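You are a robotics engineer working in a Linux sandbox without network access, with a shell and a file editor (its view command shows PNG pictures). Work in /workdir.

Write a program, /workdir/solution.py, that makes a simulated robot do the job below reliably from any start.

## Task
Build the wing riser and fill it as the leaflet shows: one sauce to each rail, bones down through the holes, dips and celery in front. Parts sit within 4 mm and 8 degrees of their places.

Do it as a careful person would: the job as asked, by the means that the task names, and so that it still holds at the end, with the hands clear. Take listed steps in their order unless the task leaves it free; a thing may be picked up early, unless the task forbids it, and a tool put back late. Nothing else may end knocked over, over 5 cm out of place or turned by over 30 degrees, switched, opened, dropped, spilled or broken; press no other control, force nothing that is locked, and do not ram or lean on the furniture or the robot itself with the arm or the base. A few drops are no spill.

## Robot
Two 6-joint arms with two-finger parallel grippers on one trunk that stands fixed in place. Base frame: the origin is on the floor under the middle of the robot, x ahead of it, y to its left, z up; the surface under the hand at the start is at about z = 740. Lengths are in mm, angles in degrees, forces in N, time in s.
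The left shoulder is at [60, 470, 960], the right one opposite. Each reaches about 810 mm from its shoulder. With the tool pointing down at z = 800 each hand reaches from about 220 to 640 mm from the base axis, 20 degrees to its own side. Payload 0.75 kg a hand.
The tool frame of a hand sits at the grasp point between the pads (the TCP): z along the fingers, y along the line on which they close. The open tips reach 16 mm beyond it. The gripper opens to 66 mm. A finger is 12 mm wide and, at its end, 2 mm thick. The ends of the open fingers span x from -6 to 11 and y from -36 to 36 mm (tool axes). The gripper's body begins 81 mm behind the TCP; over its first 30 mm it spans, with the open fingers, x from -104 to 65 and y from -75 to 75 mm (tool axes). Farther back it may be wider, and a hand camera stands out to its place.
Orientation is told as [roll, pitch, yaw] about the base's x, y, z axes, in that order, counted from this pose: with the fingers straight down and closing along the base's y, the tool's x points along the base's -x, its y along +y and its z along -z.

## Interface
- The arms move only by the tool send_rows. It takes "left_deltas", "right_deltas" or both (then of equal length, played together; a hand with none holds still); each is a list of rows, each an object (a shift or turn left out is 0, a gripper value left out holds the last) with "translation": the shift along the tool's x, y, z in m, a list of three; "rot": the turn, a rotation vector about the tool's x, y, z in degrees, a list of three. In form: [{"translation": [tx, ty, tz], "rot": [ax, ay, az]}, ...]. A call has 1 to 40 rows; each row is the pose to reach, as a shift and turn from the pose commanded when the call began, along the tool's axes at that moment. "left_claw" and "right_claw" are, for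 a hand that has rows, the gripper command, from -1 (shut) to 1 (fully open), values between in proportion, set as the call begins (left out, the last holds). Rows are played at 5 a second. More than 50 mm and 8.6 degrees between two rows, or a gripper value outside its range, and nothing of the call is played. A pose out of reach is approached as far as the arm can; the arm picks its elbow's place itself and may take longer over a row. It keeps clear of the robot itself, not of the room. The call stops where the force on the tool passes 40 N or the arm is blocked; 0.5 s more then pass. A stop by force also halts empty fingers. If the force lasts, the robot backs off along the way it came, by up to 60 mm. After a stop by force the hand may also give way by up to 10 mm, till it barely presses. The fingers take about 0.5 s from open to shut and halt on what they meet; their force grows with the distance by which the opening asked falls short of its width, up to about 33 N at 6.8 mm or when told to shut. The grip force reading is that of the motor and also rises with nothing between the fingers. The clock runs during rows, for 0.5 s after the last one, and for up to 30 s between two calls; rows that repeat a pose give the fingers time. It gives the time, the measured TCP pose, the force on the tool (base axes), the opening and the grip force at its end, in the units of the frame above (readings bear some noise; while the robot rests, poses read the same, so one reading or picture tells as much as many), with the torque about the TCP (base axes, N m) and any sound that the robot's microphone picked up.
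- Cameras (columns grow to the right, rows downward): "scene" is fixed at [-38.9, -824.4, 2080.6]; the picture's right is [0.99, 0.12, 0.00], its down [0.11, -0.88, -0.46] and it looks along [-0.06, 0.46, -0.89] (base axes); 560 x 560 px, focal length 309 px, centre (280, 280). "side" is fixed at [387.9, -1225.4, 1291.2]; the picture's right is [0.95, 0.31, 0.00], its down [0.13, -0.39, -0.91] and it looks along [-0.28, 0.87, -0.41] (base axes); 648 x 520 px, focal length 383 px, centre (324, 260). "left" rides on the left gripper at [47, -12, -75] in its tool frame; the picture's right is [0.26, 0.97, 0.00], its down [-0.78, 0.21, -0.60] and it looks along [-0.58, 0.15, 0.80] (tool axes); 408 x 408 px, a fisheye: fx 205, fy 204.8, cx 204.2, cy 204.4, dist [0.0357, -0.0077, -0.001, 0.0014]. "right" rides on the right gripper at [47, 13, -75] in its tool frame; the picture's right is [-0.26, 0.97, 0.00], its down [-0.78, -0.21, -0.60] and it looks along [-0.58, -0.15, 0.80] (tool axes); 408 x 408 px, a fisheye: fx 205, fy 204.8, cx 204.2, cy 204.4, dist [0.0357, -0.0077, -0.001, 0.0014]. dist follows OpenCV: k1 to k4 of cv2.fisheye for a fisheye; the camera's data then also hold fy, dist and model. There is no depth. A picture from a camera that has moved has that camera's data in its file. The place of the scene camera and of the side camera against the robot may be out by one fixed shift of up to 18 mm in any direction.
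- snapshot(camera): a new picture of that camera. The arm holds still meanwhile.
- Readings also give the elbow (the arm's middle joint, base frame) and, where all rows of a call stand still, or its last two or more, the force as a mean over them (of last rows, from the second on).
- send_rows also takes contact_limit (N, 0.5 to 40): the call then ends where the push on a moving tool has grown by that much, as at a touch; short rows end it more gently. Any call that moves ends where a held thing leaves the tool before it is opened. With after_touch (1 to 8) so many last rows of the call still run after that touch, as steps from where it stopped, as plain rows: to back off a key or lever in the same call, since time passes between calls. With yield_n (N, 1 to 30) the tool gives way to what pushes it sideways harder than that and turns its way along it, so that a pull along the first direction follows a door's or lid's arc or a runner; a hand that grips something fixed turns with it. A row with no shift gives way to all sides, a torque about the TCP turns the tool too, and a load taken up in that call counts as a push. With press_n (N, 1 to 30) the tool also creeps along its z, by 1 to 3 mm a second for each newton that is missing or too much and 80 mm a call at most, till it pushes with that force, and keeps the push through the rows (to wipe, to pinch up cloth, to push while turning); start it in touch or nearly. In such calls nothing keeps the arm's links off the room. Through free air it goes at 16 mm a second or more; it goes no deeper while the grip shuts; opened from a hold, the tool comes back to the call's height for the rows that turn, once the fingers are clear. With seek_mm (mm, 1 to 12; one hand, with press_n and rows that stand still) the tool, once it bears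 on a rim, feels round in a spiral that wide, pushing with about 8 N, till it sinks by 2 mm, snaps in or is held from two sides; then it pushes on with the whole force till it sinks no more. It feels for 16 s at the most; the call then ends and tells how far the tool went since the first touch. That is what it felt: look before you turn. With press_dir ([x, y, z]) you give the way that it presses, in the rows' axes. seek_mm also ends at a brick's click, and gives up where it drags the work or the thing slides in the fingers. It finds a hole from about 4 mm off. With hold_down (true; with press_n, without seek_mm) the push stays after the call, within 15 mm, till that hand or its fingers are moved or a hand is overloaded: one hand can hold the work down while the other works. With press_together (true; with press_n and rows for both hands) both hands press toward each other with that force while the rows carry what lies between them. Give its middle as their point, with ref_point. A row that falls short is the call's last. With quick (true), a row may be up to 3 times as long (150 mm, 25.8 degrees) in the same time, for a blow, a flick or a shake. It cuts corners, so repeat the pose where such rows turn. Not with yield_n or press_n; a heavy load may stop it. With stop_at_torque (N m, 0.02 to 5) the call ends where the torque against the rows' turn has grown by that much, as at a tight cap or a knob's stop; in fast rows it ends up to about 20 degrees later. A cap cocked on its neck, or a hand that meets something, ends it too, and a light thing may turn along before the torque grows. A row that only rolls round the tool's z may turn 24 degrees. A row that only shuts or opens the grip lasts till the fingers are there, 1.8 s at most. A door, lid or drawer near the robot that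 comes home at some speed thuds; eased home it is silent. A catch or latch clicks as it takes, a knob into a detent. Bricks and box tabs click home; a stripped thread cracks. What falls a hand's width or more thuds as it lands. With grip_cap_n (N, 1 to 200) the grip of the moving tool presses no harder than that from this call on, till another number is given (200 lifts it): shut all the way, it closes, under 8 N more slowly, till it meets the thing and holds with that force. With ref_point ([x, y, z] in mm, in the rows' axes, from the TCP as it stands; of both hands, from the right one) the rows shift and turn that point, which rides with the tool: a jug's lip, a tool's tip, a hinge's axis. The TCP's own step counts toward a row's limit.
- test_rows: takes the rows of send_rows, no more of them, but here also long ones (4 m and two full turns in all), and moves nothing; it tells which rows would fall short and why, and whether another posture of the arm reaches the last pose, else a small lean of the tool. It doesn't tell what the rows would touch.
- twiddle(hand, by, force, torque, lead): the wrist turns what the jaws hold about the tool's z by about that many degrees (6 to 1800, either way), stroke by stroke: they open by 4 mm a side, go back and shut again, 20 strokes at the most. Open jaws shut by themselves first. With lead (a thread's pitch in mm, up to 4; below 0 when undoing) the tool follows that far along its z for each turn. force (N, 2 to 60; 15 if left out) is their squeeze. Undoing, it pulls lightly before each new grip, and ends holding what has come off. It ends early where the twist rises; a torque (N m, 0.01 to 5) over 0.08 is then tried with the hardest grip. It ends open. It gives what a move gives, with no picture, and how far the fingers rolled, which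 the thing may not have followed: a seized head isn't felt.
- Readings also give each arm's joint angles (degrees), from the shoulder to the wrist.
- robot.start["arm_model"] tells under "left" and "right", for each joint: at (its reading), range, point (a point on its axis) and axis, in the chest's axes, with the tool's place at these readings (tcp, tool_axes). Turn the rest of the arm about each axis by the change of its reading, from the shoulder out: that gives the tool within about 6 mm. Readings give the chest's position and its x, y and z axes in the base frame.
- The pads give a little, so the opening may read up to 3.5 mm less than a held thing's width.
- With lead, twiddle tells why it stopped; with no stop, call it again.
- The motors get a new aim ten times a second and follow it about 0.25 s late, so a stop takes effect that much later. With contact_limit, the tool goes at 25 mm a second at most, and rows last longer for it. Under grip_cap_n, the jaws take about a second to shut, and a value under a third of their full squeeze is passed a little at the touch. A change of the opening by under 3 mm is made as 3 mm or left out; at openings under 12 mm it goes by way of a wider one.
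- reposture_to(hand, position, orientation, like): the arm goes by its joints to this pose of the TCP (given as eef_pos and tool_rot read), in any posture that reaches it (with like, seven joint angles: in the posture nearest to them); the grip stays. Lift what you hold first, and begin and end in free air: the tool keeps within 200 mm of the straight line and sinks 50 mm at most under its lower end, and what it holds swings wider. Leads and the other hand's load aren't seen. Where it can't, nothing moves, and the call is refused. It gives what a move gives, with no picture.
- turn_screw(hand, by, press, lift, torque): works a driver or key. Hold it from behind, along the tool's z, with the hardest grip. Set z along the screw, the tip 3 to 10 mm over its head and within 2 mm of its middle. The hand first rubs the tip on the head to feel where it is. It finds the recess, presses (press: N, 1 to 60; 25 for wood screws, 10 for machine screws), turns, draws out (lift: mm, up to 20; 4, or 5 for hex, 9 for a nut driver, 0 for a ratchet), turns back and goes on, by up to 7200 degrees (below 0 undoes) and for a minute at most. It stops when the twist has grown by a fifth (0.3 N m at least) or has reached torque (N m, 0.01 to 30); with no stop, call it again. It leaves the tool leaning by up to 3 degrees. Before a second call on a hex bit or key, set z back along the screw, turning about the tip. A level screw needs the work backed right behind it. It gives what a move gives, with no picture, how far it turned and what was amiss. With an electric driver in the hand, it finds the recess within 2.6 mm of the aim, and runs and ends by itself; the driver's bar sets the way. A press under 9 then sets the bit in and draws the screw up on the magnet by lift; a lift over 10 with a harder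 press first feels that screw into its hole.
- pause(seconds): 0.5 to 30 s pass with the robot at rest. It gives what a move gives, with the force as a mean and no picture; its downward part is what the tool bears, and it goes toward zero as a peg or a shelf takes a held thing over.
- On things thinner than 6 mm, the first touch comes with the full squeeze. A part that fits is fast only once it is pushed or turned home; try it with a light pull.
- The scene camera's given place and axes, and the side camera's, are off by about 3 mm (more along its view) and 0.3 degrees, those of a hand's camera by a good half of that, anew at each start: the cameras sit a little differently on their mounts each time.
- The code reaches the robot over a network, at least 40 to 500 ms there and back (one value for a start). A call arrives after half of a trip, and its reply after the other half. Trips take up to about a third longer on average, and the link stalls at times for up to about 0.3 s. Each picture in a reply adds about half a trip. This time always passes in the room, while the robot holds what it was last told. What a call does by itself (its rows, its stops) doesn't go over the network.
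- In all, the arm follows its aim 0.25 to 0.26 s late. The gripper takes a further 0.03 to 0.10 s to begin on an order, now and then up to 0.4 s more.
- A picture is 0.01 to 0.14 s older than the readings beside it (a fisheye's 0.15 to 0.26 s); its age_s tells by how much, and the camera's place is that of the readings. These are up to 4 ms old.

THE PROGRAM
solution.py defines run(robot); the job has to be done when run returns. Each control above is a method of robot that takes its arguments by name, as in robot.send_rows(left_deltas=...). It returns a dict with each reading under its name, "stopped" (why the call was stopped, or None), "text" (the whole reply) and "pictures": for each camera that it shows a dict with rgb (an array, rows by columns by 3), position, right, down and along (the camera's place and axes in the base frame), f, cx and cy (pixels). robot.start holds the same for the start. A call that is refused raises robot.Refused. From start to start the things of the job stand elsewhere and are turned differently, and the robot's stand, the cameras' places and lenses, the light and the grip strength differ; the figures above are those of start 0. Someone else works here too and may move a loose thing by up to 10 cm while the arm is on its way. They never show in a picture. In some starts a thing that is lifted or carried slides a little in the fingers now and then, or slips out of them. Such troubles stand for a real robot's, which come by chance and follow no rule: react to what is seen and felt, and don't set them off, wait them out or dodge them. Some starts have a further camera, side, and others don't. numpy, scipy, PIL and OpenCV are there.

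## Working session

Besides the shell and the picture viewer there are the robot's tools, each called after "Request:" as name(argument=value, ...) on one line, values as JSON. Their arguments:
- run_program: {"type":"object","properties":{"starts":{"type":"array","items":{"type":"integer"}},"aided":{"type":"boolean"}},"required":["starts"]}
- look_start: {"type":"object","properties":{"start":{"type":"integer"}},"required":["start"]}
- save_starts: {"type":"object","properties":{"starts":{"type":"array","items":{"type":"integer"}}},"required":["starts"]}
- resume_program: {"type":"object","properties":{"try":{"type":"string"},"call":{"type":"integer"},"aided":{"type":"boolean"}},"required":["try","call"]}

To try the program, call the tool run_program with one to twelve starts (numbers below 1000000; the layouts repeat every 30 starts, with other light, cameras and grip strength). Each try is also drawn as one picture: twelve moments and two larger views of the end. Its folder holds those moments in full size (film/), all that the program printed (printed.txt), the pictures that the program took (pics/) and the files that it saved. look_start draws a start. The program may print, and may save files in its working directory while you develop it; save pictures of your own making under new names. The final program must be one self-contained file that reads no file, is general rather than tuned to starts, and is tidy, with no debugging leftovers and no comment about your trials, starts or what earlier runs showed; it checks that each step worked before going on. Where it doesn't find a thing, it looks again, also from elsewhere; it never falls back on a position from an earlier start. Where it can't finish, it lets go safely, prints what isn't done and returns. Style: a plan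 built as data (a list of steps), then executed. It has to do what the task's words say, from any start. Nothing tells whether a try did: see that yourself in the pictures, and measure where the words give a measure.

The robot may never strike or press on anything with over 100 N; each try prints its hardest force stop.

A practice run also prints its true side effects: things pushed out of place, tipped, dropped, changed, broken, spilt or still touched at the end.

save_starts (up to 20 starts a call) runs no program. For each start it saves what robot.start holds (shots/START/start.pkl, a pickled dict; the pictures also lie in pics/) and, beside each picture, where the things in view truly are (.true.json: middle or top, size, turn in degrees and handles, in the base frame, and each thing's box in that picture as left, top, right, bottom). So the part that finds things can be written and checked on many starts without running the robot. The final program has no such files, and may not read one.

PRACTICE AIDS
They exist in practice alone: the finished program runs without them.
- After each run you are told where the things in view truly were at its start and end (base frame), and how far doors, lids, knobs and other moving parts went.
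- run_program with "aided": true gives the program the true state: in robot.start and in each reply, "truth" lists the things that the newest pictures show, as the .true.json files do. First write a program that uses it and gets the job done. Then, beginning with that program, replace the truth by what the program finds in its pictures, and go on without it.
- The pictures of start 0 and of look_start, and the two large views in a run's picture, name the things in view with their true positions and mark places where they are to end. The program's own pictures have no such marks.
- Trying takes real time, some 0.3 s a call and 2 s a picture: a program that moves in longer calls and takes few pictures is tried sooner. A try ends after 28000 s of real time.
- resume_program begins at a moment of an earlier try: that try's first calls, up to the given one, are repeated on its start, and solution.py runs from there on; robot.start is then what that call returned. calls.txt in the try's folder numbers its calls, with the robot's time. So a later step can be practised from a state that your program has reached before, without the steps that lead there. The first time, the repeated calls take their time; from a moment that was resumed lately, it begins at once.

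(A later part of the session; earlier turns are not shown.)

```bash
cd /workdir; cat src/f_planner.py; cat src/h_cell.py
```

```text
# ---------------------------------------------------------------- reach and clearance

BACK_OFF = 45.0
REST = np.array([0, -5, 95, 0, 70, 0.0])
MEETING_PLACES = np.array([(x, y, z) for x in (380, 440) for y in (0, -70, 70) for z in (930, 1000)], float)


def pressure(value, easy, limit, slack=0.0):
    """0 up to the easy value, rising to 1 at the limit, infinite beyond it and its slack."""
    share = (value - easy) / (limit - easy)
    return np.where(share <= 1 + slack, np.maximum(share, 0) ** 2, np.inf)


def strain(world, hand, tools, slack=0.0):
    """How hard the arm finds these tool poses."""
    true = solve(hand, inverse(world.stand(hand)) @ tools)
    q = true - world.errors[hand][OFFSET]
    least = np.minimum(q, true)
    return sum(pressure(*bound, slack) for bound in [
        (q[..., 1], 60, 68.5), (least[..., 2], 45, 25), (q[..., 2], 140, 160), (least[..., 4], 28, 10), (q[..., 4], 105, 120),
        (np.abs(q[..., 3]), 120, 165), (np.abs(q[..., 5]), 140, 165)])


class Scene:
    """What a hand has to keep clear of: bodies, the counter, and the leaflet behind them."""

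    def __init__(self, bodies, back=np.inf, floor=TABLE):
        self.bodies = [(shape, inverse(where), apply(where, shape.middle)) for shape, where in bodies]
        self.back, self.floor = back, floor

    def clearance(self, points, enough=20.0):
        least = min(enough, points[:, 2].min() - self.floor, (self.back + 0.2 * (points[:, 2] - TABLE) - points[:, 0]).min())
        low, high = points.min(0), points.max(0)
        for shape, back, middle in self.bodies:
            if np.linalg.norm(middle - np.clip(middle, low, high)) < shape.radius + least:
                local = apply(back, points)
                room = max(least, 0)
                near = local[((local > shape.low - room) & (local < shape.high + room)).all(1)]
                if len(near):
                    least = min(least, shape.distance(near).min())
        return least

    def crowding(self, tools, opening, slack):
        """The cost of having the hand at all of these poses; its body needs more room than its fingers."""
        points = hand_points(opening)
        body = points[:, 2] < -35
        fingers = pressure(self.clearance(np.vstack([apply(tool, points[~body]) for tool in tools]), 5), 5, 0.5, 3 * slack)
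        if np.isinf(fingers):
            return np.inf
        return fingers + 2 * pressure(self.clearance(np.vstack([apply(tool, points[body]) for tool in tools]), 14), 14, 4, slack)


def backed(tool, by=BACK_OFF):
    return tool @ pose(-Z * by)


class Site:
    """The ways for a hand to hold a part at one pose, and to rise from there with it.

    Reach is judged for all ways at once, clearance only for those that come into question.
    A grip that the hand has already is given some slack; one like those that have missed costs more.
    """

    def __init__(self, world, hand, thing, where, rise, scene, tilts=(), held=False):
        self.hand, self.rise, self.slack = hand, rise, 0.2 * held
        self.grips = [held_grip(thing)] if held else KINDS[thing.kind].grips
        leaning = [(shifted(turned(turn, tilt, thing.shape.middle), Z * 2 * share * KINDS[thing.kind].drop), share)
                   for turn in symmetries(thing.kind) for tilt in (0 * Z, *tilts) for share in [np.abs(tilt).max() / np.max([1, *np.ravel(tilts)])]]
        self.turns, extra = map(np.array, zip(*leaning))
        self.tools = where @ self.turns[:, None] @ np.array([grip.pose for grip in self.grips])
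        self.costs = np.maximum.reduce([strain(world, hand, tools, self.slack) for tools in
                                        (self.tools, pose(Z * rise) @ self.tools, backed(self.tools))]) + 2 * extra[:, None]
        self.costs[(self.tools[..., 2, :3] @ BODY_OUTLINE.T).min(-1) + self.tools[..., 2, 3] < scene.floor + 4] = np.inf
        for missed in thing.misses:
            self.costs += 3 * np.exp(-np.square((self.tools - where @ missed)[..., :3, 2:] * [4, 0.04]).sum((-2, -1)))
        self.checked = np.zeros(self.costs.shape, bool)
        self.scene, self.own = scene, Scene([(thing.shape, np.eye(4))], floor=-np.inf)

    def settle(self, g):
        """Check the most promising way for grip g; tells whether it had been checked already."""
        turn = self.costs[:, g].argmin()
        if self.checked[turn, g]:
            return True
        self.checked[turn, g] = True
        tool, grip = self.tools[turn, g], self.grips[g]
        opening, steps = grip.opening, (0, BACK_OFF / 2, BACK_OFF)
        if not self.slack and self.own.clearance(np.vstack([apply(backed(grip.pose, by), hand_points(opening)) for by in steps]), 5) < 0.5:
            self.costs[:, g] = np.inf
        else:
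            self.costs[turn, g] += (self.scene.crowding([backed(tool, by) for by in steps] + [shifted(tool, Z * self.rise)], opening, self.slack)
                                    + pressure(self.scene.clearance(apply(tool, hand_points(grip.width)), 3), 3, 0.5, 4 * self.slack))
        return False

    def cost(self, g):
        while np.isfinite(self.costs[:, g].min()) and not self.settle(g):
            pass
        return self.costs[:, g].min() + self.grips[g].cost

    def turn(self, g):
        """The turn of the part, of those that leave it the same, that suits grip g best."""
        return self.turns[self.costs[:, g].argmin()]

    def grip(self, g):
        return self.grips[g]._replace(pose=self.turn(g) @ self.grips[g].pose)

    def totals(self):
        return self.costs.min(0) + [grip.cost / 2 for grip in self.grips]


class Hold(Site):
    """The one way in which a hand has a part already."""

    def __init__(self, thing):
        self.hand, self.grips, self.turns = thing.parent, [held_grip(thing)], np.eye(4)[None]
        self.costs, self.checked = np.zeros((1, 1)), np.ones((1, 1), bool)


def choose_grip(*sites):
    """The cost and the index of the best grip that serves all these sites."""
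    while True:
        totals = sum(site.totals() for site in sites)
        g = totals.argmin()
        if np.isinf(totals[g]) or all(site.settle(g) for site in sites):
            return totals[g], g


# ---------------------------------------------------------------- passing a part from hand to hand

def meeting(world, thing, tools, scene):
    """The cost and the part's pose at which both hands, given in the part's frame, meet most easily."""
    left, right = tools["left"], tools["right"]
    across, middle = unit(right[:3, 2] - left[:3, 2]), (left[:3, 3] + right[:3, 3]) / 2
    level = frame(across, [0.3, 0.5, 0.8])[:3, [0, 2, 1]].T * [[1], [1], [-1]]
    turns = [rot(Z * yaw) @ rot(Y * pitch) @ level for yaw in (0, -20, 20) for pitch in range(0, 360, 15)]
    poses = np.array([pose(place - turn @ middle, turn) for place in MEETING_PLACES for turn in turns])
    costs = sum(np.maximum(strain(world, hand, poses @ tool), strain(world, hand, poses @ backed(tool)))
                + 0.2 * (poses @ tool)[:, 2, 2] for hand, tool in tools.items()) + (poses[:, 2, 3] - TABLE) / 1000
    for k in np.argsort(costs)[:12]:
        points = [apply(poses[k] @ t, hand_points(OPEN)) for tool in tools.values() for t in (tool, backed(tool))]
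        if np.isfinite(costs[k]) and scene.clearance(np.vstack(points + [apply(poses[k], thing.shape.cloud)]), 25) >= 25:
            return costs[k], poses[k]
    return np.inf, None


def mutual_crowding(first, first_open, second, second_open):
    """The cost of two hands coming to and leaving their grips on the same part."""
    between = inverse(first) @ second
    points = np.vstack([apply(backed(between, by), hand_points(second_open)) for by in (0, 15, 30)]
                       + [apply(pose(Z * by) @ between, hand_points(second_open)) for by in (15, 30)])
    return float(pressure(hand_shape(round(first_open)).distance(points).min(), 14, 5))


def bodies_meet(between):
    """A quick look at which of these poses of one hand, in the other's frame, bring their bodies too near."""
    points = BODY_OUTLINE @ between[:, :3, :3].transpose(0, 2, 1) + between[:, None, :3, 3]
    return np.any([((points > np.array(low) - 4) & (points < np.array(high) + 4)).all(2).any(1) for low, high in HAND_BOXES], 0)


def choose_handover(world, thing, source, target, scene):
    """The cost, the index of the giver's grip, the taker's grip, and where the part changes hands."""
    turns = symmetries(thing.kind)[::3 if KINDS[thing.kind].turns > 2 else 1]
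    giving, taking = (np.array([grip.pose for grip in site.grips]) for site in (source, target))
    taking = turns[:, None] @ taking
    facing = np.einsum("gi,khi->gkh", giving[:, :3, 2], taking[..., :3, 2])
    apart = np.linalg.norm(giving[:, None, None, :3, 3] - taking[..., :3, 3], axis=-1)
    own = [site.totals() + [grip.cost / 2 for grip in site.grips] for site in (source, target)]
    pairs = 0.5 * pressure(facing, -0.7, 0.2) + 2 * pressure(apart, 55, 0)
    hopes = own[0][:, None, None] + own[1] + pairs
    best = np.inf, 0, None, None
    for batch in np.array_split(np.argsort(hopes.ravel())[:min(np.isfinite(hopes).sum(), 40000)], 200):
        batch = np.array(np.unravel_index(batch, hopes.shape))
        for g, k, h in batch.T[~bodies_meet(np.linalg.inv(giving[batch[0]]) @ taking[batch[1], batch[2]])]:
            if hopes[g, k, h] > best[0] - 0.4:
                return best
            cost = pairs[g, k, h] + source.cost(g)
            cost += target.cost(h) if cost < best[0] else np.inf
            if cost < best[0]:
                cost += mutual_crowding(giving[g], source.grips[g].opening, taking[k, h], target.grips[h].opening)
            if cost < best[0]:
                extra, where = meeting(world, thing, {source.hand: giving[g], target.hand: taking[k, h]}, scene)
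                if cost + max(extra, 0) < best[0]:
                    best = cost + max(extra, 0), g, target.grips[h]._replace(pose=taking[k, h]), where
    return best


# ---------------------------------------------------------------- routes

def route_clearance(world, hand, route, scene):
    """By how much a route through these joint readings lacks the clearance that it should have."""
    load, points = world.held(hand), hand_points(world.widths[hand])
    if load:
        points = np.vstack([points, apply(load.local, load.shape.cloud)])
    line = [route[0]]
    for q in route[1:]:
        line += list(np.linspace(line[-1], q, int(np.abs(q - line[-1]) @ LEVERS / 30) + 2)[1:])
    tools = [world.tool(hand, q) for q in line]
    if load and load.kind == "cup":
        tilts = [angle((tool @ load.local)[:3, 2], Z) for tool in tools]
        if max(tilts) > max(tilts[0], tilts[-1]) + 10:
            return np.inf

    def room(k):
        return scene.clearance(np.vstack([apply(tools[k], points), apply(world.forearm(hand, line[k]), FOREARM_SHAPE.cloud)]), 20)

    wanted = np.minimum.reduce([np.full(len(line), 20.0)] + [
        room(k) - 2 + 0.12 * np.array([np.linalg.norm(tool[:3, 3] - tools[k][:3, 3]) for tool in tools]) for k in (0, -1)])
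    lack = 0.0
    for k in range(1, len(line) - 1):
        lack = max(lack, wanted[k] - room(k))
        if lack > 12:
            break
    return lack


def joint_routes(start, goal):
    up = np.array([0, -1.0, 0, 0, 0, 0])
    yield [start, goal]
    for a, b in [(4, 4), (0, 8), (8, 0), (8, 8), (14, 14), (4, 22), (22, 4), (22, 22), (32, 32)]:
        yield [start, start + a * up, goal + b * up, goal]
    for a in (0, 8, 20):
        yield [start, start + a * up, np.r_[goal[:3], start[3:]] + a * up, goal + a * up, goal]
        yield [start, start + a * up, np.r_[start[:3], goal[3:]] + a * up, goal + a * up, goal]
        yield [start, start + a * up, *[np.r_[q[0], REST[1:3], q[3:]] for q in (start, goal)], goal + a * up, goal]
    for aside in np.random.default_rng(0).standard_normal((60, 2, 6)) * [12, 10, 12, 8, 8, 8] + [-6, -14, 6, 0, 0, 0]:
        yield [start, *np.clip([start, goal] + aside, COMMAND_LOW + 5, COMMAND_HIGH - 5), goal]


def level_routes(world, hand, start, goal):
    """Routes along which the tool turns about the vertical, either way round, and otherwise as little as it can."""
    first, last = [backed(world.tool(hand, q), HAND) for q in (start, goal)]
    yaw = wrap(bearing(last[:3, 1]) - bearing(first[:3, 1]))
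    for turn, rise, inward in itertools.product((yaw, yaw - 360 * np.sign(yaw)), (15, 40, 70, 110, 150), (0, 70, 140)):
        end = turned(last, -Z * turn, last[:3, 3])
        middle = [shifted(blend(first, end, share), Z * rise - X * inward * np.sin(share * np.pi)) for share in np.linspace(0, 1, 13)]
        wrists = [turned(wrist, Z * turn * k / 12, wrist[:3, 3]) for k, wrist in enumerate(middle)]
        route = np.array([start] + [world.readings_for(hand, backed(wrist, -HAND)) for wrist in wrists] + [goal])
        if np.all((route[1:] > COMMAND_LOW) & (route[1:] < COMMAND_HIGH)) and np.abs(np.diff(route, axis=0)).max() < 45:
            yield list(route)


def clear_routes(world, hand, goal, scene):
    """Routes to these joint readings that are clear, and then those that are nearly so."""
    load, start, nearly = world.held(hand), world.joints[hand], []
    level = level_routes(world, hand, start, goal) if load and load.kind == "cup" else ()
    for route in itertools.chain(level, joint_routes(start, goal)):
        lack = route_clearance(world, hand, route, scene)
        if lack <= 0:
            yield route[1:]
        elif lack < 8:
            nearly.append((lack, route[1:]))
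    yield from (route for _, route in sorted(nearly, key=lambda entry: entry[0]))


# ---------------------------------------------------------------- moving and looking

SHOVED = (1, 1, 4, 6, 6, 1)


class Cell(Rig):
    """Moves the hands clear of everything, and looks at things."""

    def __init__(self, robot):
        super().__init__(robot)
        self.back, self.floor, self.fixtures = 660.0, TABLE, []

    def scene(self, hand, without=()):
        return Scene(self.world.bodies(hand, [self.world.held(hand), *without]) + self.fixtures, self.back, self.floor)

    def things_scene(self, without=()):
        return Scene([(t.shape, self.world.where(t)) for t in self.world.things if t not in without] + self.fixtures, self.back)

    def readings_for(self, hand, tool):
        q = self.world.readings_for(hand, tool)
        if np.isnan(q).any():
            raise Trouble(f"the {hand} hand can't reach {np.round(tool[:3, 3])}")
        return q

    def try_travel(self, hand, goal, tries=12):
        """Go to a tool pose or to joint readings, if there is a clear route that the robot can take."""
        goal = self.readings_for(hand, goal) if goal.ndim == 2 else goal
        for route in itertools.islice(clear_routes(self.world, hand, goal, self.scene(hand)), tries):
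            if self.can_follow(hand, route):
                self.follow(hand, route, pace=28 if self.world.held(hand) else 42)
                return True
        return False

    def travel(self, hand, goal):
        """Go there; an empty hand that is in the way makes room."""
        other = OTHER[hand]
        if not (self.try_travel(hand, goal)
                or not self.world.held(other) and self.try_travel(other, REST) and self.try_travel(hand, goal)):
            raise Trouble(f"no clear way for the {hand} hand")

    def rest(self, hand):
        if np.abs(self.world.joints[hand] - REST).max() > 6:
            self.travel(hand, REST)

    def come_clear(self, hand):
        """Leave whatever the hand is near: upward with its load, or else backward with wider fingers."""
        world, tool, load = self.world, self.world.tool(hand), self.world.held(hand)
        points = apply(world.where(load), load.shape.cloud) if load else apply(tool, hand_points(world.widths[hand]))
        if self.scene(hand).clearance(points, 15) < 15:
            if not load:
                self.set_fingers(hand, min(world.widths[hand] + 10, OPEN))
            self.withdraw(hand, shifted(tool, Z * (KINDS[load.kind].entry + 10)) if load else backed(tool))

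    def withdraw(self, hand, tool):
        """Go straight to a pose away from the work; where that is out of reach, raise the arm by its shoulder."""
        world = self.world
        if np.isfinite(world.readings_for(hand, tool)).all():
            self.glide(hand, tool, free=False)
        else:
            distance = np.linalg.norm((tool - world.tool(hand))[:3, 3])
            self.follow(hand, [world.joints[hand] - [0, distance / 10, 0, 0, 0, 0]], pace=12, free=False)

    def glide(self, hand, *tools, pace=16.0, free=True):
        """Go in straight lines through these tool poses."""
        line = [self.world.tool(hand)]
        for tool in tools:
            start, count = line[-1], int(np.linalg.norm(tool[:3, 3] - line[-1][:3, 3]) / 16) + 1
            line += [blend(start, tool, (k + 1) / count) for k in range(count)]
        self.follow(hand, [self.readings_for(hand, tool) for tool in line[1:]], pace, free)

    def settle(self, hand, tool, within, tries=4, up_and_down=2.0):
        """Correct the hand till it is near enough to the pose."""
        for _ in range(tries):
            now = self.world.tool(hand)
            off = now[:3, 3] - tool[:3, 3]
            if np.hypot(*off[:2]) < within and abs(off[2]) < up_and_down and np.abs(twist_of(inverse(tool) @ now)[:3]).max() < 0.4 + within / 2:
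                return
            self.glide(hand, tool, pace=24)

    def look(self, hand, *wanted, picture=None):
        """Match what is near the camera to a picture; gives those of the wanted things that fit."""
        world, picture = self.world, picture or self.picture(hand)
        back = inverse(world.camera(hand))
        ranges = {thing: apply(back @ world.where(thing), thing.shape.middle) for thing in world.things}
        near = [thing for thing, at in ranges.items() if thing not in wanted and at[2] > 0
                and np.linalg.norm(at) < 200 + 1.5 * thing.shape.radius]
        near.sort(key=lambda thing: np.linalg.norm(ranges[thing]) / thing.shape.radius)
        seen = []
        for thing in near[:1] + list(wanted) + near[1:6]:
            fit, good = world.observe(hand, picture, thing)
            if good or (thing in wanted or fit.misfit > MISFIT) and self.catch_up(hand, picture, thing):
                seen.append(thing)
        return [thing for thing in wanted if thing in seen]

    def catch_up(self, hand, picture, thing):
        """Follow a thing that has been shoved a little, by itself or with the board; tells whether that fits the picture."""
        world = self.world
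        if thing.parent in SIDE:
            return False
        fit = world.compare(hand, picture, thing, level_spread(world.where(thing), SHOVED))[0]
        if fit.seen < 25 or fit.edges < 0.7 or fit.inside < 0.7 or fit.misfit > MISFIT:
            return False
        moved = thing.parent if thing.step else thing
        world.loosen(moved, level_spread(world.where(moved), SHOVED))
        return world.observe(hand, picture, thing)[1]

    def viewpoints(self, hand, points, distance, liking):
        """Tool poses from which the hand's camera sees the points, the best first; `liking` rates lines of sight."""
        world, target, to_tool = self.world, np.mean(points, 0), inverse(self.world.mount(hand))
        aim = inverse(frame(apply(to_tool, [12, 0, 120]), Y)) @ to_tool
        ways = np.array([-(heading(azimuth) * np.sin(slope * RAD) + Z * np.cos(slope * RAD))
                         for azimuth in range(0, 360, 20) for slope in (12, 28, 42, 55, 66)])
        eyes = np.array([frame(way, np.cross(Z, way), target - far * distance * way) for way in ways for far in (1, 1.3)])
        bodies = world.bodies(hand)
        shaded = np.array([hidden(points, eye[:3, 3], bodies).mean() for eye in eyes])
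        poses = eyes[:, None] @ np.array([pose(turn=Z * roll) @ aim for roll in range(0, 360, 30)])
        costs = strain(world, hand, poses) + np.nan_to_num(np.abs(solve(hand, poses) - world.joints[hand]).max(-1)) / 150
        costs += (4 * shaded - liking(eyes[:, :3, 2]) + np.arange(len(eyes)) % 2 * 0.7)[:, None]
        scene, outline = self.scene(hand), hand_points(world.widths[hand])
        for eye, roll in zip(*np.unravel_index(np.argsort(costs.ravel())[:400], costs.shape)):
            if np.isfinite(costs[eye, roll]) and scene.clearance(apply(poses[eye, roll], outline), 40) >= 40:
                costs[eye] = np.inf
                yield poses[eye, roll]

    def go_and_see(self, hand, points, distance, liking):
        """Bring the hand's camera to where it sees the points; tells whether there is such a place."""
        if self.world.widths[hand] < OPEN - 8:
            self.set_fingers(hand, OPEN)
        tools = itertools.islice(self.viewpoints(hand, np.atleast_2d(points), distance, liking), 12)
        return any(self.try_travel(hand, tool, tries=2) for tool in tools)
```

```bash
cd /workdir; cat src/d_world.py; cat src/g_rig.py; cat dev/dbg.py
```

```text
# ---------------------------------------------------------------- the filter

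# An arm's errors: joint offsets, sag under its weight, the camera's mount, the stand, and play in the joints.
OFFSET, SAG, MOUNT, STAND, PLAY = slice(0, 6), slice(6, 10), slice(10, 16), slice(16, 22), slice(22, 28)
ARM_SPREAD = np.r_[1.0, 1.0, 1.0, 3.5, 3.5, 3.5, [1.2] * 4, [0.2] * 3, 1.3, 1.3, 2.5, 0.4, 0.4, 0.1, [2.5] * 3,
                   0.07, 0.09, 0.11, 0.25, 0.2, 0.2]
PICTURE_FLOOR = np.diag([0.08] * 6) ** 2
MISFIT = 27


def spread_of(*sigmas):
    return np.diag(np.square(sigmas, dtype=float))


def level_spread(where, sigmas):
    """A spread given about and along the room's axes, in the frame of a thing at this pose."""
    change = adjoint(pose(turn=where[:3, :3].T))
    return change @ spread_of(*sigmas) @ change.T


class Thing:
    """A part, with its pose in the frame of its parent: the room (None), a hand, or another part."""

    def __init__(self, kind, shape, states, colour=None):
        self.kind, self.shape, self.states, self.colour = kind, shape, states, colour
        self.parent, self.local = None, np.eye(4)
        self.step, self.views, self.grip, self.origin = None, 0, None, None
        self.misses, self.hunches = [], []

    def __str__(self):
        return f"{self.colour} {self.kind}" if self.colour else self.kind


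class World:
    """An extended Kalman filter over the errors of both arms and the poses of the parts."""

    def __init__(self, mounts, joints):
        self.mounts, self.joints = mounts, dict(joints)
        self.errors = {hand: np.zeros(len(ARM_SPREAD)) for hand in SIDE}
        self.states = {hand: np.arange(len(ARM_SPREAD)) + k * len(ARM_SPREAD) for k, hand in enumerate(SIDE)}
        self.covariance = spread_of(*ARM_SPREAD, *ARM_SPREAD)
        self.things, self.widths = [], dict.fromkeys(SIDE, OPEN)

    # ------------------------------------------------------------ arms

    @staticmethod
    def bending(hand, q):
        """How far each unit of sag turns each joint."""
        tool, axes, points = forward(hand, q)
        masses = [(apply(tool, -110 * Z), 1.0, 4), (points[3], 0.5, 2), (points[2], 1.0, 1)]
        table = np.zeros((6, 4))
        for joint, scale in zip(range(1, 5), (1000, 400, 90, 90)):
            moment = sum(mass * (at - points[joint]) for at, mass, last in masses if joint <= last)
            table[joint, joint - 1] = (moment[1] * -axes[joint, 0] + moment[0] * axes[joint, 1]) / scale
        return table

    def stand(self, hand):
        root = pose(shoulder(hand))
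        return root @ small_pose(self.errors[hand][STAND]) @ inverse(root)

    def joint_error(self, hand, q):
        e = self.errors[hand]
        return e[OFFSET] + e[PLAY] + self.bending(hand, q) @ e[SAG]

    def tool(self, hand, q=None):
        """Where the tool truly is at these joint readings."""
        q = self.joints[hand] if q is None else q
        return self.stand(hand) @ forward(hand, q + self.joint_error(hand, q))[0]

    def readings_for(self, hand, tool):
        """The joint readings at which the tool truly is at this pose; NaN out of reach."""
        true = solve(hand, inverse(self.stand(hand)) @ tool)
        if np.isnan(true).any():
            return true
        return true - self.joint_error(hand, true - self.joint_error(hand, true))

    def mount(self, hand):
        return self.mounts[hand] @ small_pose(self.errors[hand][MOUNT])

    def camera(self, hand):
        return self.tool(hand) @ self.mount(hand)

    def moved(self, hand, q, shaken=False):
        """Take new joint readings; the play is drawn anew as far as the joints have turned."""
        kept = np.exp(-np.abs(q - self.joints[hand]).sum() / 25 - 2 * shaken) * 0.97
        play = self.states[hand][PLAY]
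        self.errors[hand][PLAY] *= kept
        self.covariance[play] *= kept
        self.covariance[:, play] *= kept
        self.covariance[play, play] += (1 - kept ** 2) * ARM_SPREAD[PLAY] ** 2
        self.joints[hand] = q

    # ------------------------------------------------------------ poses and their slopes

    def where(self, node):
        if node is None:
            return np.eye(4)
        return self.tool(node) if node in SIDE else self.where(node.parent) @ node.local

    def slope(self, node):
        """How the node's pose, as a twist in the base frame, changes with the filter's states."""
        if node is None:
            return np.zeros((6, len(self.covariance)))
        if node not in SIDE:
            slope = self.slope(node.parent)
            slope[:, node.states] = adjoint(self.where(node))
            return slope
        q, states, slope = self.joints[node], self.states[node], self.slope(None)
        _, axes, points = forward(node, q + self.joint_error(node, q))
        joints = np.vstack([axes.T, np.cross(points, axes).T * RAD])
        slope[:, states[OFFSET]] = slope[:, states[PLAY]] = joints
        slope[:, states[SAG]] = joints @ self.bending(node, q)
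        slope[:, states[STAND]] = adjoint(pose(shoulder(node)))
        return slope

    def camera_slope(self, hand):
        slope = self.slope(hand)
        slope[:, self.states[hand][MOUNT]] = adjoint(self.camera(hand))
        return slope

    def doubt(self, node, against, at):
        """The covariance of the node's pose against another's, as a twist in the frame `at`."""
        slope = adjoint(inverse(at)) @ (self.slope(node) - self.slope(against))
        return slope @ self.covariance @ slope.T

    # ------------------------------------------------------------ things

    def create(self, kind, shape, colour=None):
        """A thing that has its states in the filter, but is not among the things found yet."""
        count = len(self.covariance)
        self.covariance = np.pad(self.covariance, (0, 6))
        return Thing(kind, shape, np.arange(count, count + 6), colour)

    def put(self, thing, parent, local, spread):
        """Forget what was known of the thing, and start from this pose."""
        thing.parent, thing.local = parent, local
        self.covariance[thing.states] = self.covariance[:, thing.states] = 0
        self.loosen(thing, spread)

    def loosen(self, thing, spread):
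        self.covariance[np.ix_(thing.states, thing.states)] += spread

    def attach(self, thing, parent):
        """Let the thing ride on another parent from where it is."""
        where = self.where(thing)
        change = np.eye(len(self.covariance))
        change[thing.states] = adjoint(inverse(where)) @ (self.slope(thing) - self.slope(parent))
        self.covariance = change @ self.covariance @ change.T
        thing.parent, thing.local = parent, inverse(self.where(parent)) @ where

    def forearm(self, hand, q=None):
        _, axes, points = forward(hand, self.joints[hand] if q is None else q)
        return frame(SIDE[hand] * axes[3], axes[1], points[3])

    def bodies(self, hand, without=()):
        """The shapes and poses of all that is about a hand, with the other arm."""
        other = OTHER[hand]
        return ([(thing.shape, self.where(thing)) for thing in self.things if thing not in without]
                + [(hand_shape(round(self.widths[other])), self.tool(other)), (FOREARM_SHAPE, self.forearm(other))])

    def held(self, hand):
        return next((thing for thing in self.things if thing.parent == hand), None)

    def grasps(self, hand):
        """Whether the fingers still stand as far apart as their load is wide."""
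        return self.widths[hand] > max(self.held(hand).grip.width - 6.5, 0.8)

    # ------------------------------------------------------------ measurements

    def correct(self, slope, information, pull, shrink=True):
        """Take in a measurement of slope @ states, given in information form."""
        shared = self.covariance @ slope.T
        gain = shared @ np.linalg.inv(np.eye(len(pull)) + information @ slope @ shared)
        step = gain @ pull
        for hand in SIDE:
            self.errors[hand] += step[self.states[hand]]
        for thing in self.things:
            thing.local = thing.local @ small_pose(step[thing.states])
        if shrink:
            self.covariance -= gain @ information @ shared.T
            self.covariance = (self.covariance + self.covariance.T) / 2

    def pin(self, thing, against, local, sigmas):
        """Take in that the thing has this pose in another's frame, within these sigmas of its own twist."""
        where = self.where(thing)
        slope = adjoint(inverse(where)) @ (self.slope(thing) - self.slope(against))
        information = np.diag(1 / np.square(sigmas, dtype=float))
        self.correct(slope, information, information @ twist_of(inverse(where) @ self.where(against) @ local))

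    def compare(self, hand, picture, thing, extra=0.0):
        """Match the thing to the picture without taking the result in."""
        camera, where = self.camera(hand), self.where(thing)
        slope = adjoint(inverse(where)) @ (self.slope(thing) - self.camera_slope(hand))
        spread = slope @ self.covariance @ slope.T + PICTURE_FLOOR + extra
        others = [(shape, inverse(camera) @ at) for shape, at in self.bodies(hand, [thing])]
        return match(picture, thing.shape, inverse(camera) @ where, others, spread), slope, spread

    def observe(self, hand, picture, thing, edges=0.45, inside=0.55):
        """Match the thing to the picture and take the result in, if it fits; gives the match and whether it did."""
        for again in (True, True, False):
            found, slope, spread = self.compare(hand, picture, thing)
            if found.seen < 12 or found.edges < edges or found.inside < inside or found.misfit > MISFIT:
                return found, False
            pull = (found.information + np.linalg.inv(spread)) @ found.twist
            damping = np.linalg.inv(np.eye(6) + found.information @ PICTURE_FLOOR)
            far = again and (np.abs(found.twist[:3]).max() > 3 or np.abs(found.twist[3:]).max() > 12)
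            self.correct(slope, damping @ found.information, damping @ pull, shrink=not far)
            if not far:
                return found, True


# ---------------------------------------------------------------- driving the arms

COMMAND_LOW = np.array([-174, -100, 15, -174, 4, -174.0])
COMMAND_HIGH = np.array([174, 69.5, 170, 174, 125, 174.0])
SERVO_SAG = np.array([1.2, 0.5, 0.55, 0.4])
SERVO_FRICTION = np.array([0.22, 0.75, 0.45, 0.2, 0.15, 0.3])
LEVERS = np.array([12, 12, 8, 3.5, 3.5, 1])
ROWS_A_CALL = 23


class Trouble(Exception):
    """A step has not worked out."""


def read_tool(reply, hand):
    turn = Rotation.from_euler("xyz", reply[hand + "_tool_rot"], degrees=True).as_matrix()
    return pose(reply[hand + "_eef_pos"], turn @ FINGERS_DOWN)


def read_camera(data):
    u, _, v = np.linalg.svd(np.c_[data["right"], data["down"], data["along"]])
    return pose(data["position"], u @ v)


def subdivide(hand, start, goals, pace):
    """Joint angles from the start through the goals, so that the tool goes `pace` mm a row at most."""
    rows = [start]
    for goal in goals:
        for count in itertools.count(1):
            line = np.linspace(rows[-1], goal, count + 1)
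            tools = [forward(hand, q)[0] for q in line]
            steps = np.array([twist_of(inverse(a) @ b) for a, b in zip(tools, tools[1:])])
            if (np.linalg.norm(steps[:, :3], axis=1).max() < 7.5 and np.linalg.norm(steps[:, 3:], axis=1).max() < pace
                    and np.abs(line[1] - line[0]).max() < 9):
                break
        rows += list(line[1:])
    return rows[1:]


class Rig:
    """Sends joint paths to the robot, making up for sag and friction, and feeds its readings to the filter."""

    def __init__(self, robot):
        self.robot, self.reply = robot, robot.start
        pictures = robot.start["pictures"]
        self.world = World({hand: inverse(read_tool(self.reply, hand)) @ read_camera(pictures[hand]) for hand in SIDE},
                           {hand: solve(hand, read_tool(self.reply, hand)) for hand in SIDE})
        self.greys = {hand: grey_point(pictures[hand]["rgb"]) for hand in SIDE}
        self.command, self.way = {}, {hand: np.zeros(6) for hand in SIDE}
        self.bias = {hand: np.zeros((2, 6)) for hand in SIDE}
        for hand in SIDE:
            self.anchor(hand)

    def note(self, reply):
        self.reply = reply
        for hand in SIDE:
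            q = solve(hand, read_tool(reply, hand))
            if np.isnan(q).any() or np.abs(q - np.delete(reply[hand + "_joint angles"], 2)).max() > 3:
                q = np.delete(reply[hand + "_joint angles"], 2)
            if np.abs(q - self.world.joints[hand]).max() > 0:
                self.world.moved(hand, q)
            self.world.widths[hand] = reply[hand + "_gripper_width"]

    def lag(self, hand, q, way):
        """How far the joints come to rest from their command after turning this way."""
        learnt = np.where(way > 0, self.bias[hand][1], self.bias[hand][0])
        return World.bending(hand, q) @ SERVO_SAG - way * SERVO_FRICTION + learnt

    def anchor(self, hand):
        """Give the arm a command that is known, and that leaves it where it is."""
        q = self.world.joints[hand]
        self.way[hand] = np.zeros(6)
        self.command[hand] = np.clip(q - self.lag(hand, q, self.way[hand]), COMMAND_LOW, COMMAND_HIGH)
        tool = forward(hand, self.command[hand])[0]
        turn = Rotation.from_matrix(tool[:3, :3] @ FINGERS_DOWN).as_euler("xyz", degrees=True)
        try:
            self.note(self.robot.reposture_to(hand=hand, position=tool[:3, 3].tolist(), orientation=turn.tolist(),
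                                              like=np.insert(self.command[hand], 2, 0).tolist()))
        except self.robot.Refused:
            pass

    def deltas(self, hand, commands):
        back, turn, rows = inverse(forward(hand, self.command[hand])[0]), np.zeros(3), []
        for q in commands:
            twist = twist_of(back @ forward(hand, q)[0])
            turn = min(twist[:3], twist[:3] - 360 * unit(twist[:3]), key=lambda other: np.linalg.norm(other - turn))
            rows.append({"translation": (twist[3:] / 1000).tolist(), "rot": turn.tolist()})
        return {hand + "_deltas": rows}

    def can_follow(self, hand, goals):
        rows = subdivide(hand, self.command[hand], np.clip(goals, COMMAND_LOW, COMMAND_HIGH), 42)
        return "short" not in self.robot.test_rows(**self.deltas(hand, rows[::-(len(rows) // 40 + 1)][::-1]))["text"]

    def send(self, hand, commands, **options):
        for first in range(0, len(commands), ROWS_A_CALL):
            rows = commands[first:first + ROWS_A_CALL]
            try:
                self.note(self.robot.send_rows(**self.deltas(hand, rows), **options))
            except self.robot.Refused as refusal:
                raise Trouble(f"the {hand} arm refuses: {refusal}")
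            self.command[hand] = rows[-1]
            stopped = self.reply["stopped"]
            if stopped or "short" in self.reply["text"]:
                self.anchor(hand)
                if stopped or np.abs(self.world.joints[hand] - rows[-1]) @ LEVERS > 50:
                    raise Trouble(f"the {hand} arm was stopped: {stopped or 'it fell short'}")

    def follow(self, hand, goals, pace=40.0, free=True):
        """Go through these joint readings; moves through free air also teach the lag."""
        start = last = self.world.joints[hand]
        way, lag, commands = self.way[hand], start - self.command[hand], []
        for goal in goals:
            turning = np.abs(goal - last) * LEVERS > 0.25
            new_way = np.where(turning, np.sign(goal - last), way)
            usual = self.lag(hand, goal, new_way)
            onward = (new_way == way) & (np.abs(goal - last) < 1)
            lag = np.where(turning, np.where(onward, (lag + usual) / 2, usual), lag)
            if np.abs(new_way - way).max() > 0 and np.abs(goal - last) @ LEVERS > 25:
                commands.append(last + (goal - last) * 0.02 - self.lag(hand, last, new_way))
            commands.append(goal - lag)
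            way, last = new_way, goal
        self.play(hand, commands, pace)
        self.way[hand] = way
        self.learn(hand, 0.25 * free * (np.abs(last - start) > 0.15))

    def play(self, hand, commands, pace):
        rows = subdivide(hand, self.command[hand], np.clip(commands, COMMAND_LOW, COMMAND_HIGH), pace)
        self.send(hand, rows + rows[-1:])

    def learn(self, hand, gain):
        q, way = self.world.joints[hand], self.way[hand]
        miss = q - self.command[hand] - self.lag(hand, q, way)
        self.bias[hand][(way > 0).astype(int), np.arange(6)] += gain * np.clip(miss, -1, 1)

    def run_in(self, hand, goal, onward):
        """Go back and come to these joint readings, with each joint turning the way that it will go on from there."""
        way = self.way[hand] = np.where(np.abs(onward) * LEVERS > 1, np.sign(onward), np.where(self.way[hand] < 0, -1, 1))
        back = goal - onward - 0.25 * way
        self.play(hand, [back - self.lag(hand, back, -way)] * 2 + [q - self.lag(hand, q, way) for q in (back, goal)], 8)
        self.learn(hand, 0.7)

    def run_on(self, hand, goals):
        """Go on from a run-in, with the friction as it is."""
        self.play(hand, [q - self.lag(hand, q, self.way[hand]) for q in goals], 4)

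    def set_fingers(self, hand, opening, squeeze=200):
        claw = float(np.clip(2 * opening / OPEN - 1, -1, 1))
        self.send(hand, [self.command[hand]] * 2, **{hand + "_claw": claw}, grip_cap_n=squeeze)
        for _ in range(4):
            before = self.world.widths[hand]
            if abs(before - opening) < 1.5 and opening > 0:
                break
            self.send(hand, [self.command[hand]] * 2)
            if abs(self.world.widths[hand] - before) < 0.4:
                break

    def picture(self, hand):
        data = self.robot.snapshot(camera=hand)["pictures"][hand]
        return Picture(data, self.greys[hand], self.world.mount(hand), self.world.widths[hand])


import pickle,time,sys
np.set_printoptions(precision=1,suppress=True,linewidth=170)
class Proxy:
    def __init__(s,r): s.r=r; s.calls=0; s.truth={}; s.Refused=r.Refused; s.start=r.start; s.pics=0
    def __getattr__(s,n):
        f=getattr(s.r,n)
        def g(**k):
            s.calls+=1; out=f(**k)
            if 'truth' in out: s.truth=out['truth']
            if n=='snapshot': s.pics+=1
            if out.get('stopped'): log('  STOP',s.calls,out['stopped'])
            odd=[l for l in out.get('text','').split('\n') if l and 'joints allow' not in l and not l.startswith(('time','left_','right_','chest','every row','picture','camera')) and n!='snapshot']
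            if odd and not out.get('stopped'): log('  TEXT',s.calls,n,' | '.join(odd)[:200])
            return out
        return g
DUMP=[]
_observe=World.observe
def observe(self,hand,picture,thing,*a,**k):
    before=inverse(self.camera(hand))@self.where(thing)
    m,ok=_observe(self,hand,picture,thing,*a,**k)
    d=DUMP[picture.idx]; d['res'].append((0,str(thing),ok,m.seen,m.edges,m.inside,m.misfit,m.twist,before))
    record(self,hand,d)
    return m,ok
_picture=Rig.picture
def picture(self,hand):
    p=_picture(self,hand); W=self.world
    DUMP.append(dict(hand=hand,jpg=cv2.imencode('.png',p.rgb)[1],width=W.widths[hand],mount=W.mount(hand),res=[],call=ROBOT.calls,grey=self.greys[hand],lens=(p.focal,p.centre,p.dist),joints=dict(W.joints)))
    p.idx=len(DUMP)-1; record(W,hand,DUMP[-1]); return p
Rig.picture=picture
def record(self,hand,d):
    d['things']=[(t.kind,t.colour,inverse(self.camera(hand))@self.where(t)) for t in self.things]; d['camera']=self.camera(hand)
    d['other']=(self.widths[OTHER[hand]],inverse(self.camera(hand))@self.tool(OTHER[hand]))
World.observe=observe
GREYS={}
def dump():
    for d in DUMP: d['id']=None
    pickle.dump(DUMP,open('dump.pkl','wb')); pickle.dump(STATES,open('states.pkl','wb'))
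COL={'lemon':'yellow','barbecue':'brown','buffalo':'red'}
def tlist(t): return t['things'] if isinstance(t,dict) else t
def vs_truth(W,thing):
    T=[t for t in tlist(ROBOT.truth) if {'lollipop':'lolli'}.get(thing.kind,thing.kind) in t['name']]
    if not T: return ''
    P=W.where(thing); c=apply(P,{'side':(0,0,58.5),'rail':(0,0,5),'pan':(0,0,8),'lollipop':(0,0,-22.8),'board':(0,0,-8)}.get(thing.kind,(0,0,0)))
    t=min(T,key=lambda t:np.linalg.norm(t['centre']-c))
    return 'est-true %s tilt %.1f/%s yaw %.1f/%s'%(c-t['centre'],angle(P[:3,2],Z),t['tilt'],bearing(P[:3,0])-90,t['yaw'])
LOGF=None
def log(*a):
    global LOGF
    LOGF=LOGF or open('log.txt','w',buffering=1); print(*a,file=LOGF)
STATES=[]
def snap(job,tag):
    W=job.world; ix=lambda n:(W.things.index(n) if n in W.things else None) if isinstance(n,Thing) else n
    STATES.append(dict(tag=tag,call=ROBOT.calls,mounts=W.mounts,joints=dict(W.joints),errors={h:e.copy() for h,e in W.errors.items()},cov=W.covariance.astype(np.float64).copy(),widths=dict(W.widths),back=job.back,states=[t.states for t in W.things],extra=[(t.views,t.grip and tuple(t.grip),t.origin) for t in W.things],greys=job.greys,missing=[(t.kind,t.colour,t.states,t.hunches,t.origin) for t in job.missing],fixtures=[at for _,at in job.fixtures],misses=[t.misses for t in W.things],
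      things=[(t.kind,t.colour,ix(t.parent),t.local.copy(),tuple(t.step) if t.step else None) for t in W.things],todo=[tuple(s) for s in getattr(job,'todo',[])],command=dict(job.command),way=dict(job.way),bias={h:b.copy() for h,b in job.bias.items()}))
def at(job): return 'c%d p%d t%.0f'%(ROBOT.calls,len(DUMP),job.reply['time'])
def wrap_method(cls,name,before=None,after=None):
    f=getattr(cls,name)
    def g(self,*a,**k):
        if before: before(self,*a,**k)
        r=f(self,*a,**k)
        if after: after(self,r,*a,**k)
        return r
    setattr(cls,name,g)
LAST={}
def lean(W,thing,grip): return angle((W.where(thing)@grip.pose)[:3,2],-Z)
wrap_method(Job,'best_way',after=lambda s,r,*a,**k:LAST.update(cost=r.cost))
wrap_method(Job,'carry_out',lambda s,step:(snap(s,'step'),log('#%d %s cpu%.0f STEP %d %s %s'%(len(STATES)-1,at(s),time.process_time(),20-len(s.todo),step.kind,step.colour))))
wrap_method(Job,'pick_up',lambda s,h,t,g:log('  %s pick %s cost %.1f lean %.0f at %s'%(at(s),h[0],LAST['cost'],lean(s.world,t,g),g.pose[:3,3])))
wrap_method(Job,'hand_over',lambda s,h,t,g,m:(snap(s,'over'),log('  #%d %s over cost %.1f at %s'%(len(STATES)-1,at(s),LAST['cost'],g.pose[:3,3]))))
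wrap_method(Job,'take',after=lambda s,r,h,t,g:log('    %s took w%.1f f%.1f local %s'%(at(s),s.world.widths[h],s.reply[h+'_finger_force'],twist_of(t.local@g.pose))))
def put(s,h,t,p,turn):
    snap(s,'put'); LAST.update(seat=lambda:p.seat()@turn,hand=h,thing=t); log('  #%d %s put %s cost %.1f tilt %.0f'%(len(STATES)-1,at(s),h[0],LAST['cost'],angle(turn[:3,2],Z)))
def state(s,tag):
    W=s.world; t=LAST['thing']; h=LAST['hand']; seat=LAST['seat'](); d=twist_of(inverse(seat)@W.where(t))
    log('    %s %s off %s rot %s w%.1f F%s'%(at(s),tag,W.where(t)[:3,3]-seat[:3,3],d[:3],W.widths[h],np.round(s.reply[h+'_ft_force'])))
wrap_method(Job,'put_down',put,lambda s,*a:(state(s,'free'),LAST.pop('thing')))
wrap_method(Job,'run_in',after=lambda s,*a:LAST.update(tag='over'))
wrap_method(Job,'run_on',after=lambda s,*a:LAST.update(tag='DOWN'))
wrap_method(Job,'check_hold',after=lambda s,r,h,*b,watcher=None:(r.count(s.world.held(h))<1+bool(watcher) and log('    %s hold seen %d of %d'%(at(s),r.count(s.world.held(h)),1+bool(watcher))),LAST.get('tag') and 'thing' in LAST and state(s,LAST.pop('tag')+' w'*bool(watcher))))
wrap_method(Job,'draw_nearer',lambda s,t,d:log('  %s draw %s from %s'%(at(s),t,s.world.where(t)[:3,3])),lambda s,r,t,d:log('  %s drawn to %s yaw %.1f'%(at(s),s.world.where(t)[:3,3],bearing(s.world.where(t)[:3,0]))))
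wrap_method(Job,'recover',lambda s,t:(snap(s,'trouble'),log('  #%d %s TROUBLE %s'%(len(STATES)-1,at(s),t)),TROUBLES.append('%d:%s'%(20-len(s.todo),str(t)[:70]))))
wrap_method(Job,'search',lambda s,v,a:(snap(s,'search'),LAST.update(cpu=time.process_time(),n=len(s.world.things))),after=lambda s,r,v,a:log('  #%d %s searched %.0fs %s missing %s'%(len(STATES)-1,at(s),time.process_time()-LAST['cpu'],[(str(t),twist_of(t.local).round().tolist()) for t in s.world.things[LAST['n']:]] if a and len(s.world.things)-LAST['n']<3 else '',[str(t) for t in s.missing] if len(s.missing)<6 else len(s.missing))))
wrap_method(Job,'inspect',after=lambda s,r:log('  %s inspected'%at(s),'; '.join('%s v%d %.1f %.1f %.0f'%(t.kind[:3],t.views,*miss(t,s.world.where(t),s.seat(t.step))) for t in s.world.things if t.step)))
wrap_method(Job,'let_go',lambda s,h,g:log('    %s let go at w%.1f'%(at(s),s.world.widths[h])))
wrap_method(Job,'catch_up',after=lambda s,r,h,p,t:r and log('    %s caught up %s'%(at(s),t)))
wrap_method(Job,'__init__',after=lambda s,*a:LAST.update(job=s))
TROUBLES=[]
_run=run
def run(robot):
    global ROBOT
    import traceback
    ROBOT=Proxy(robot)
    try: _run(ROBOT)
    except Exception as e: log(traceback.format_exc()); print('CRASH',repr(e))
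    job=LAST['job']; print(at(job),'cpu%.0f'%time.process_time(),TROUBLES[:8]); snap(job,'end'); dump()
```

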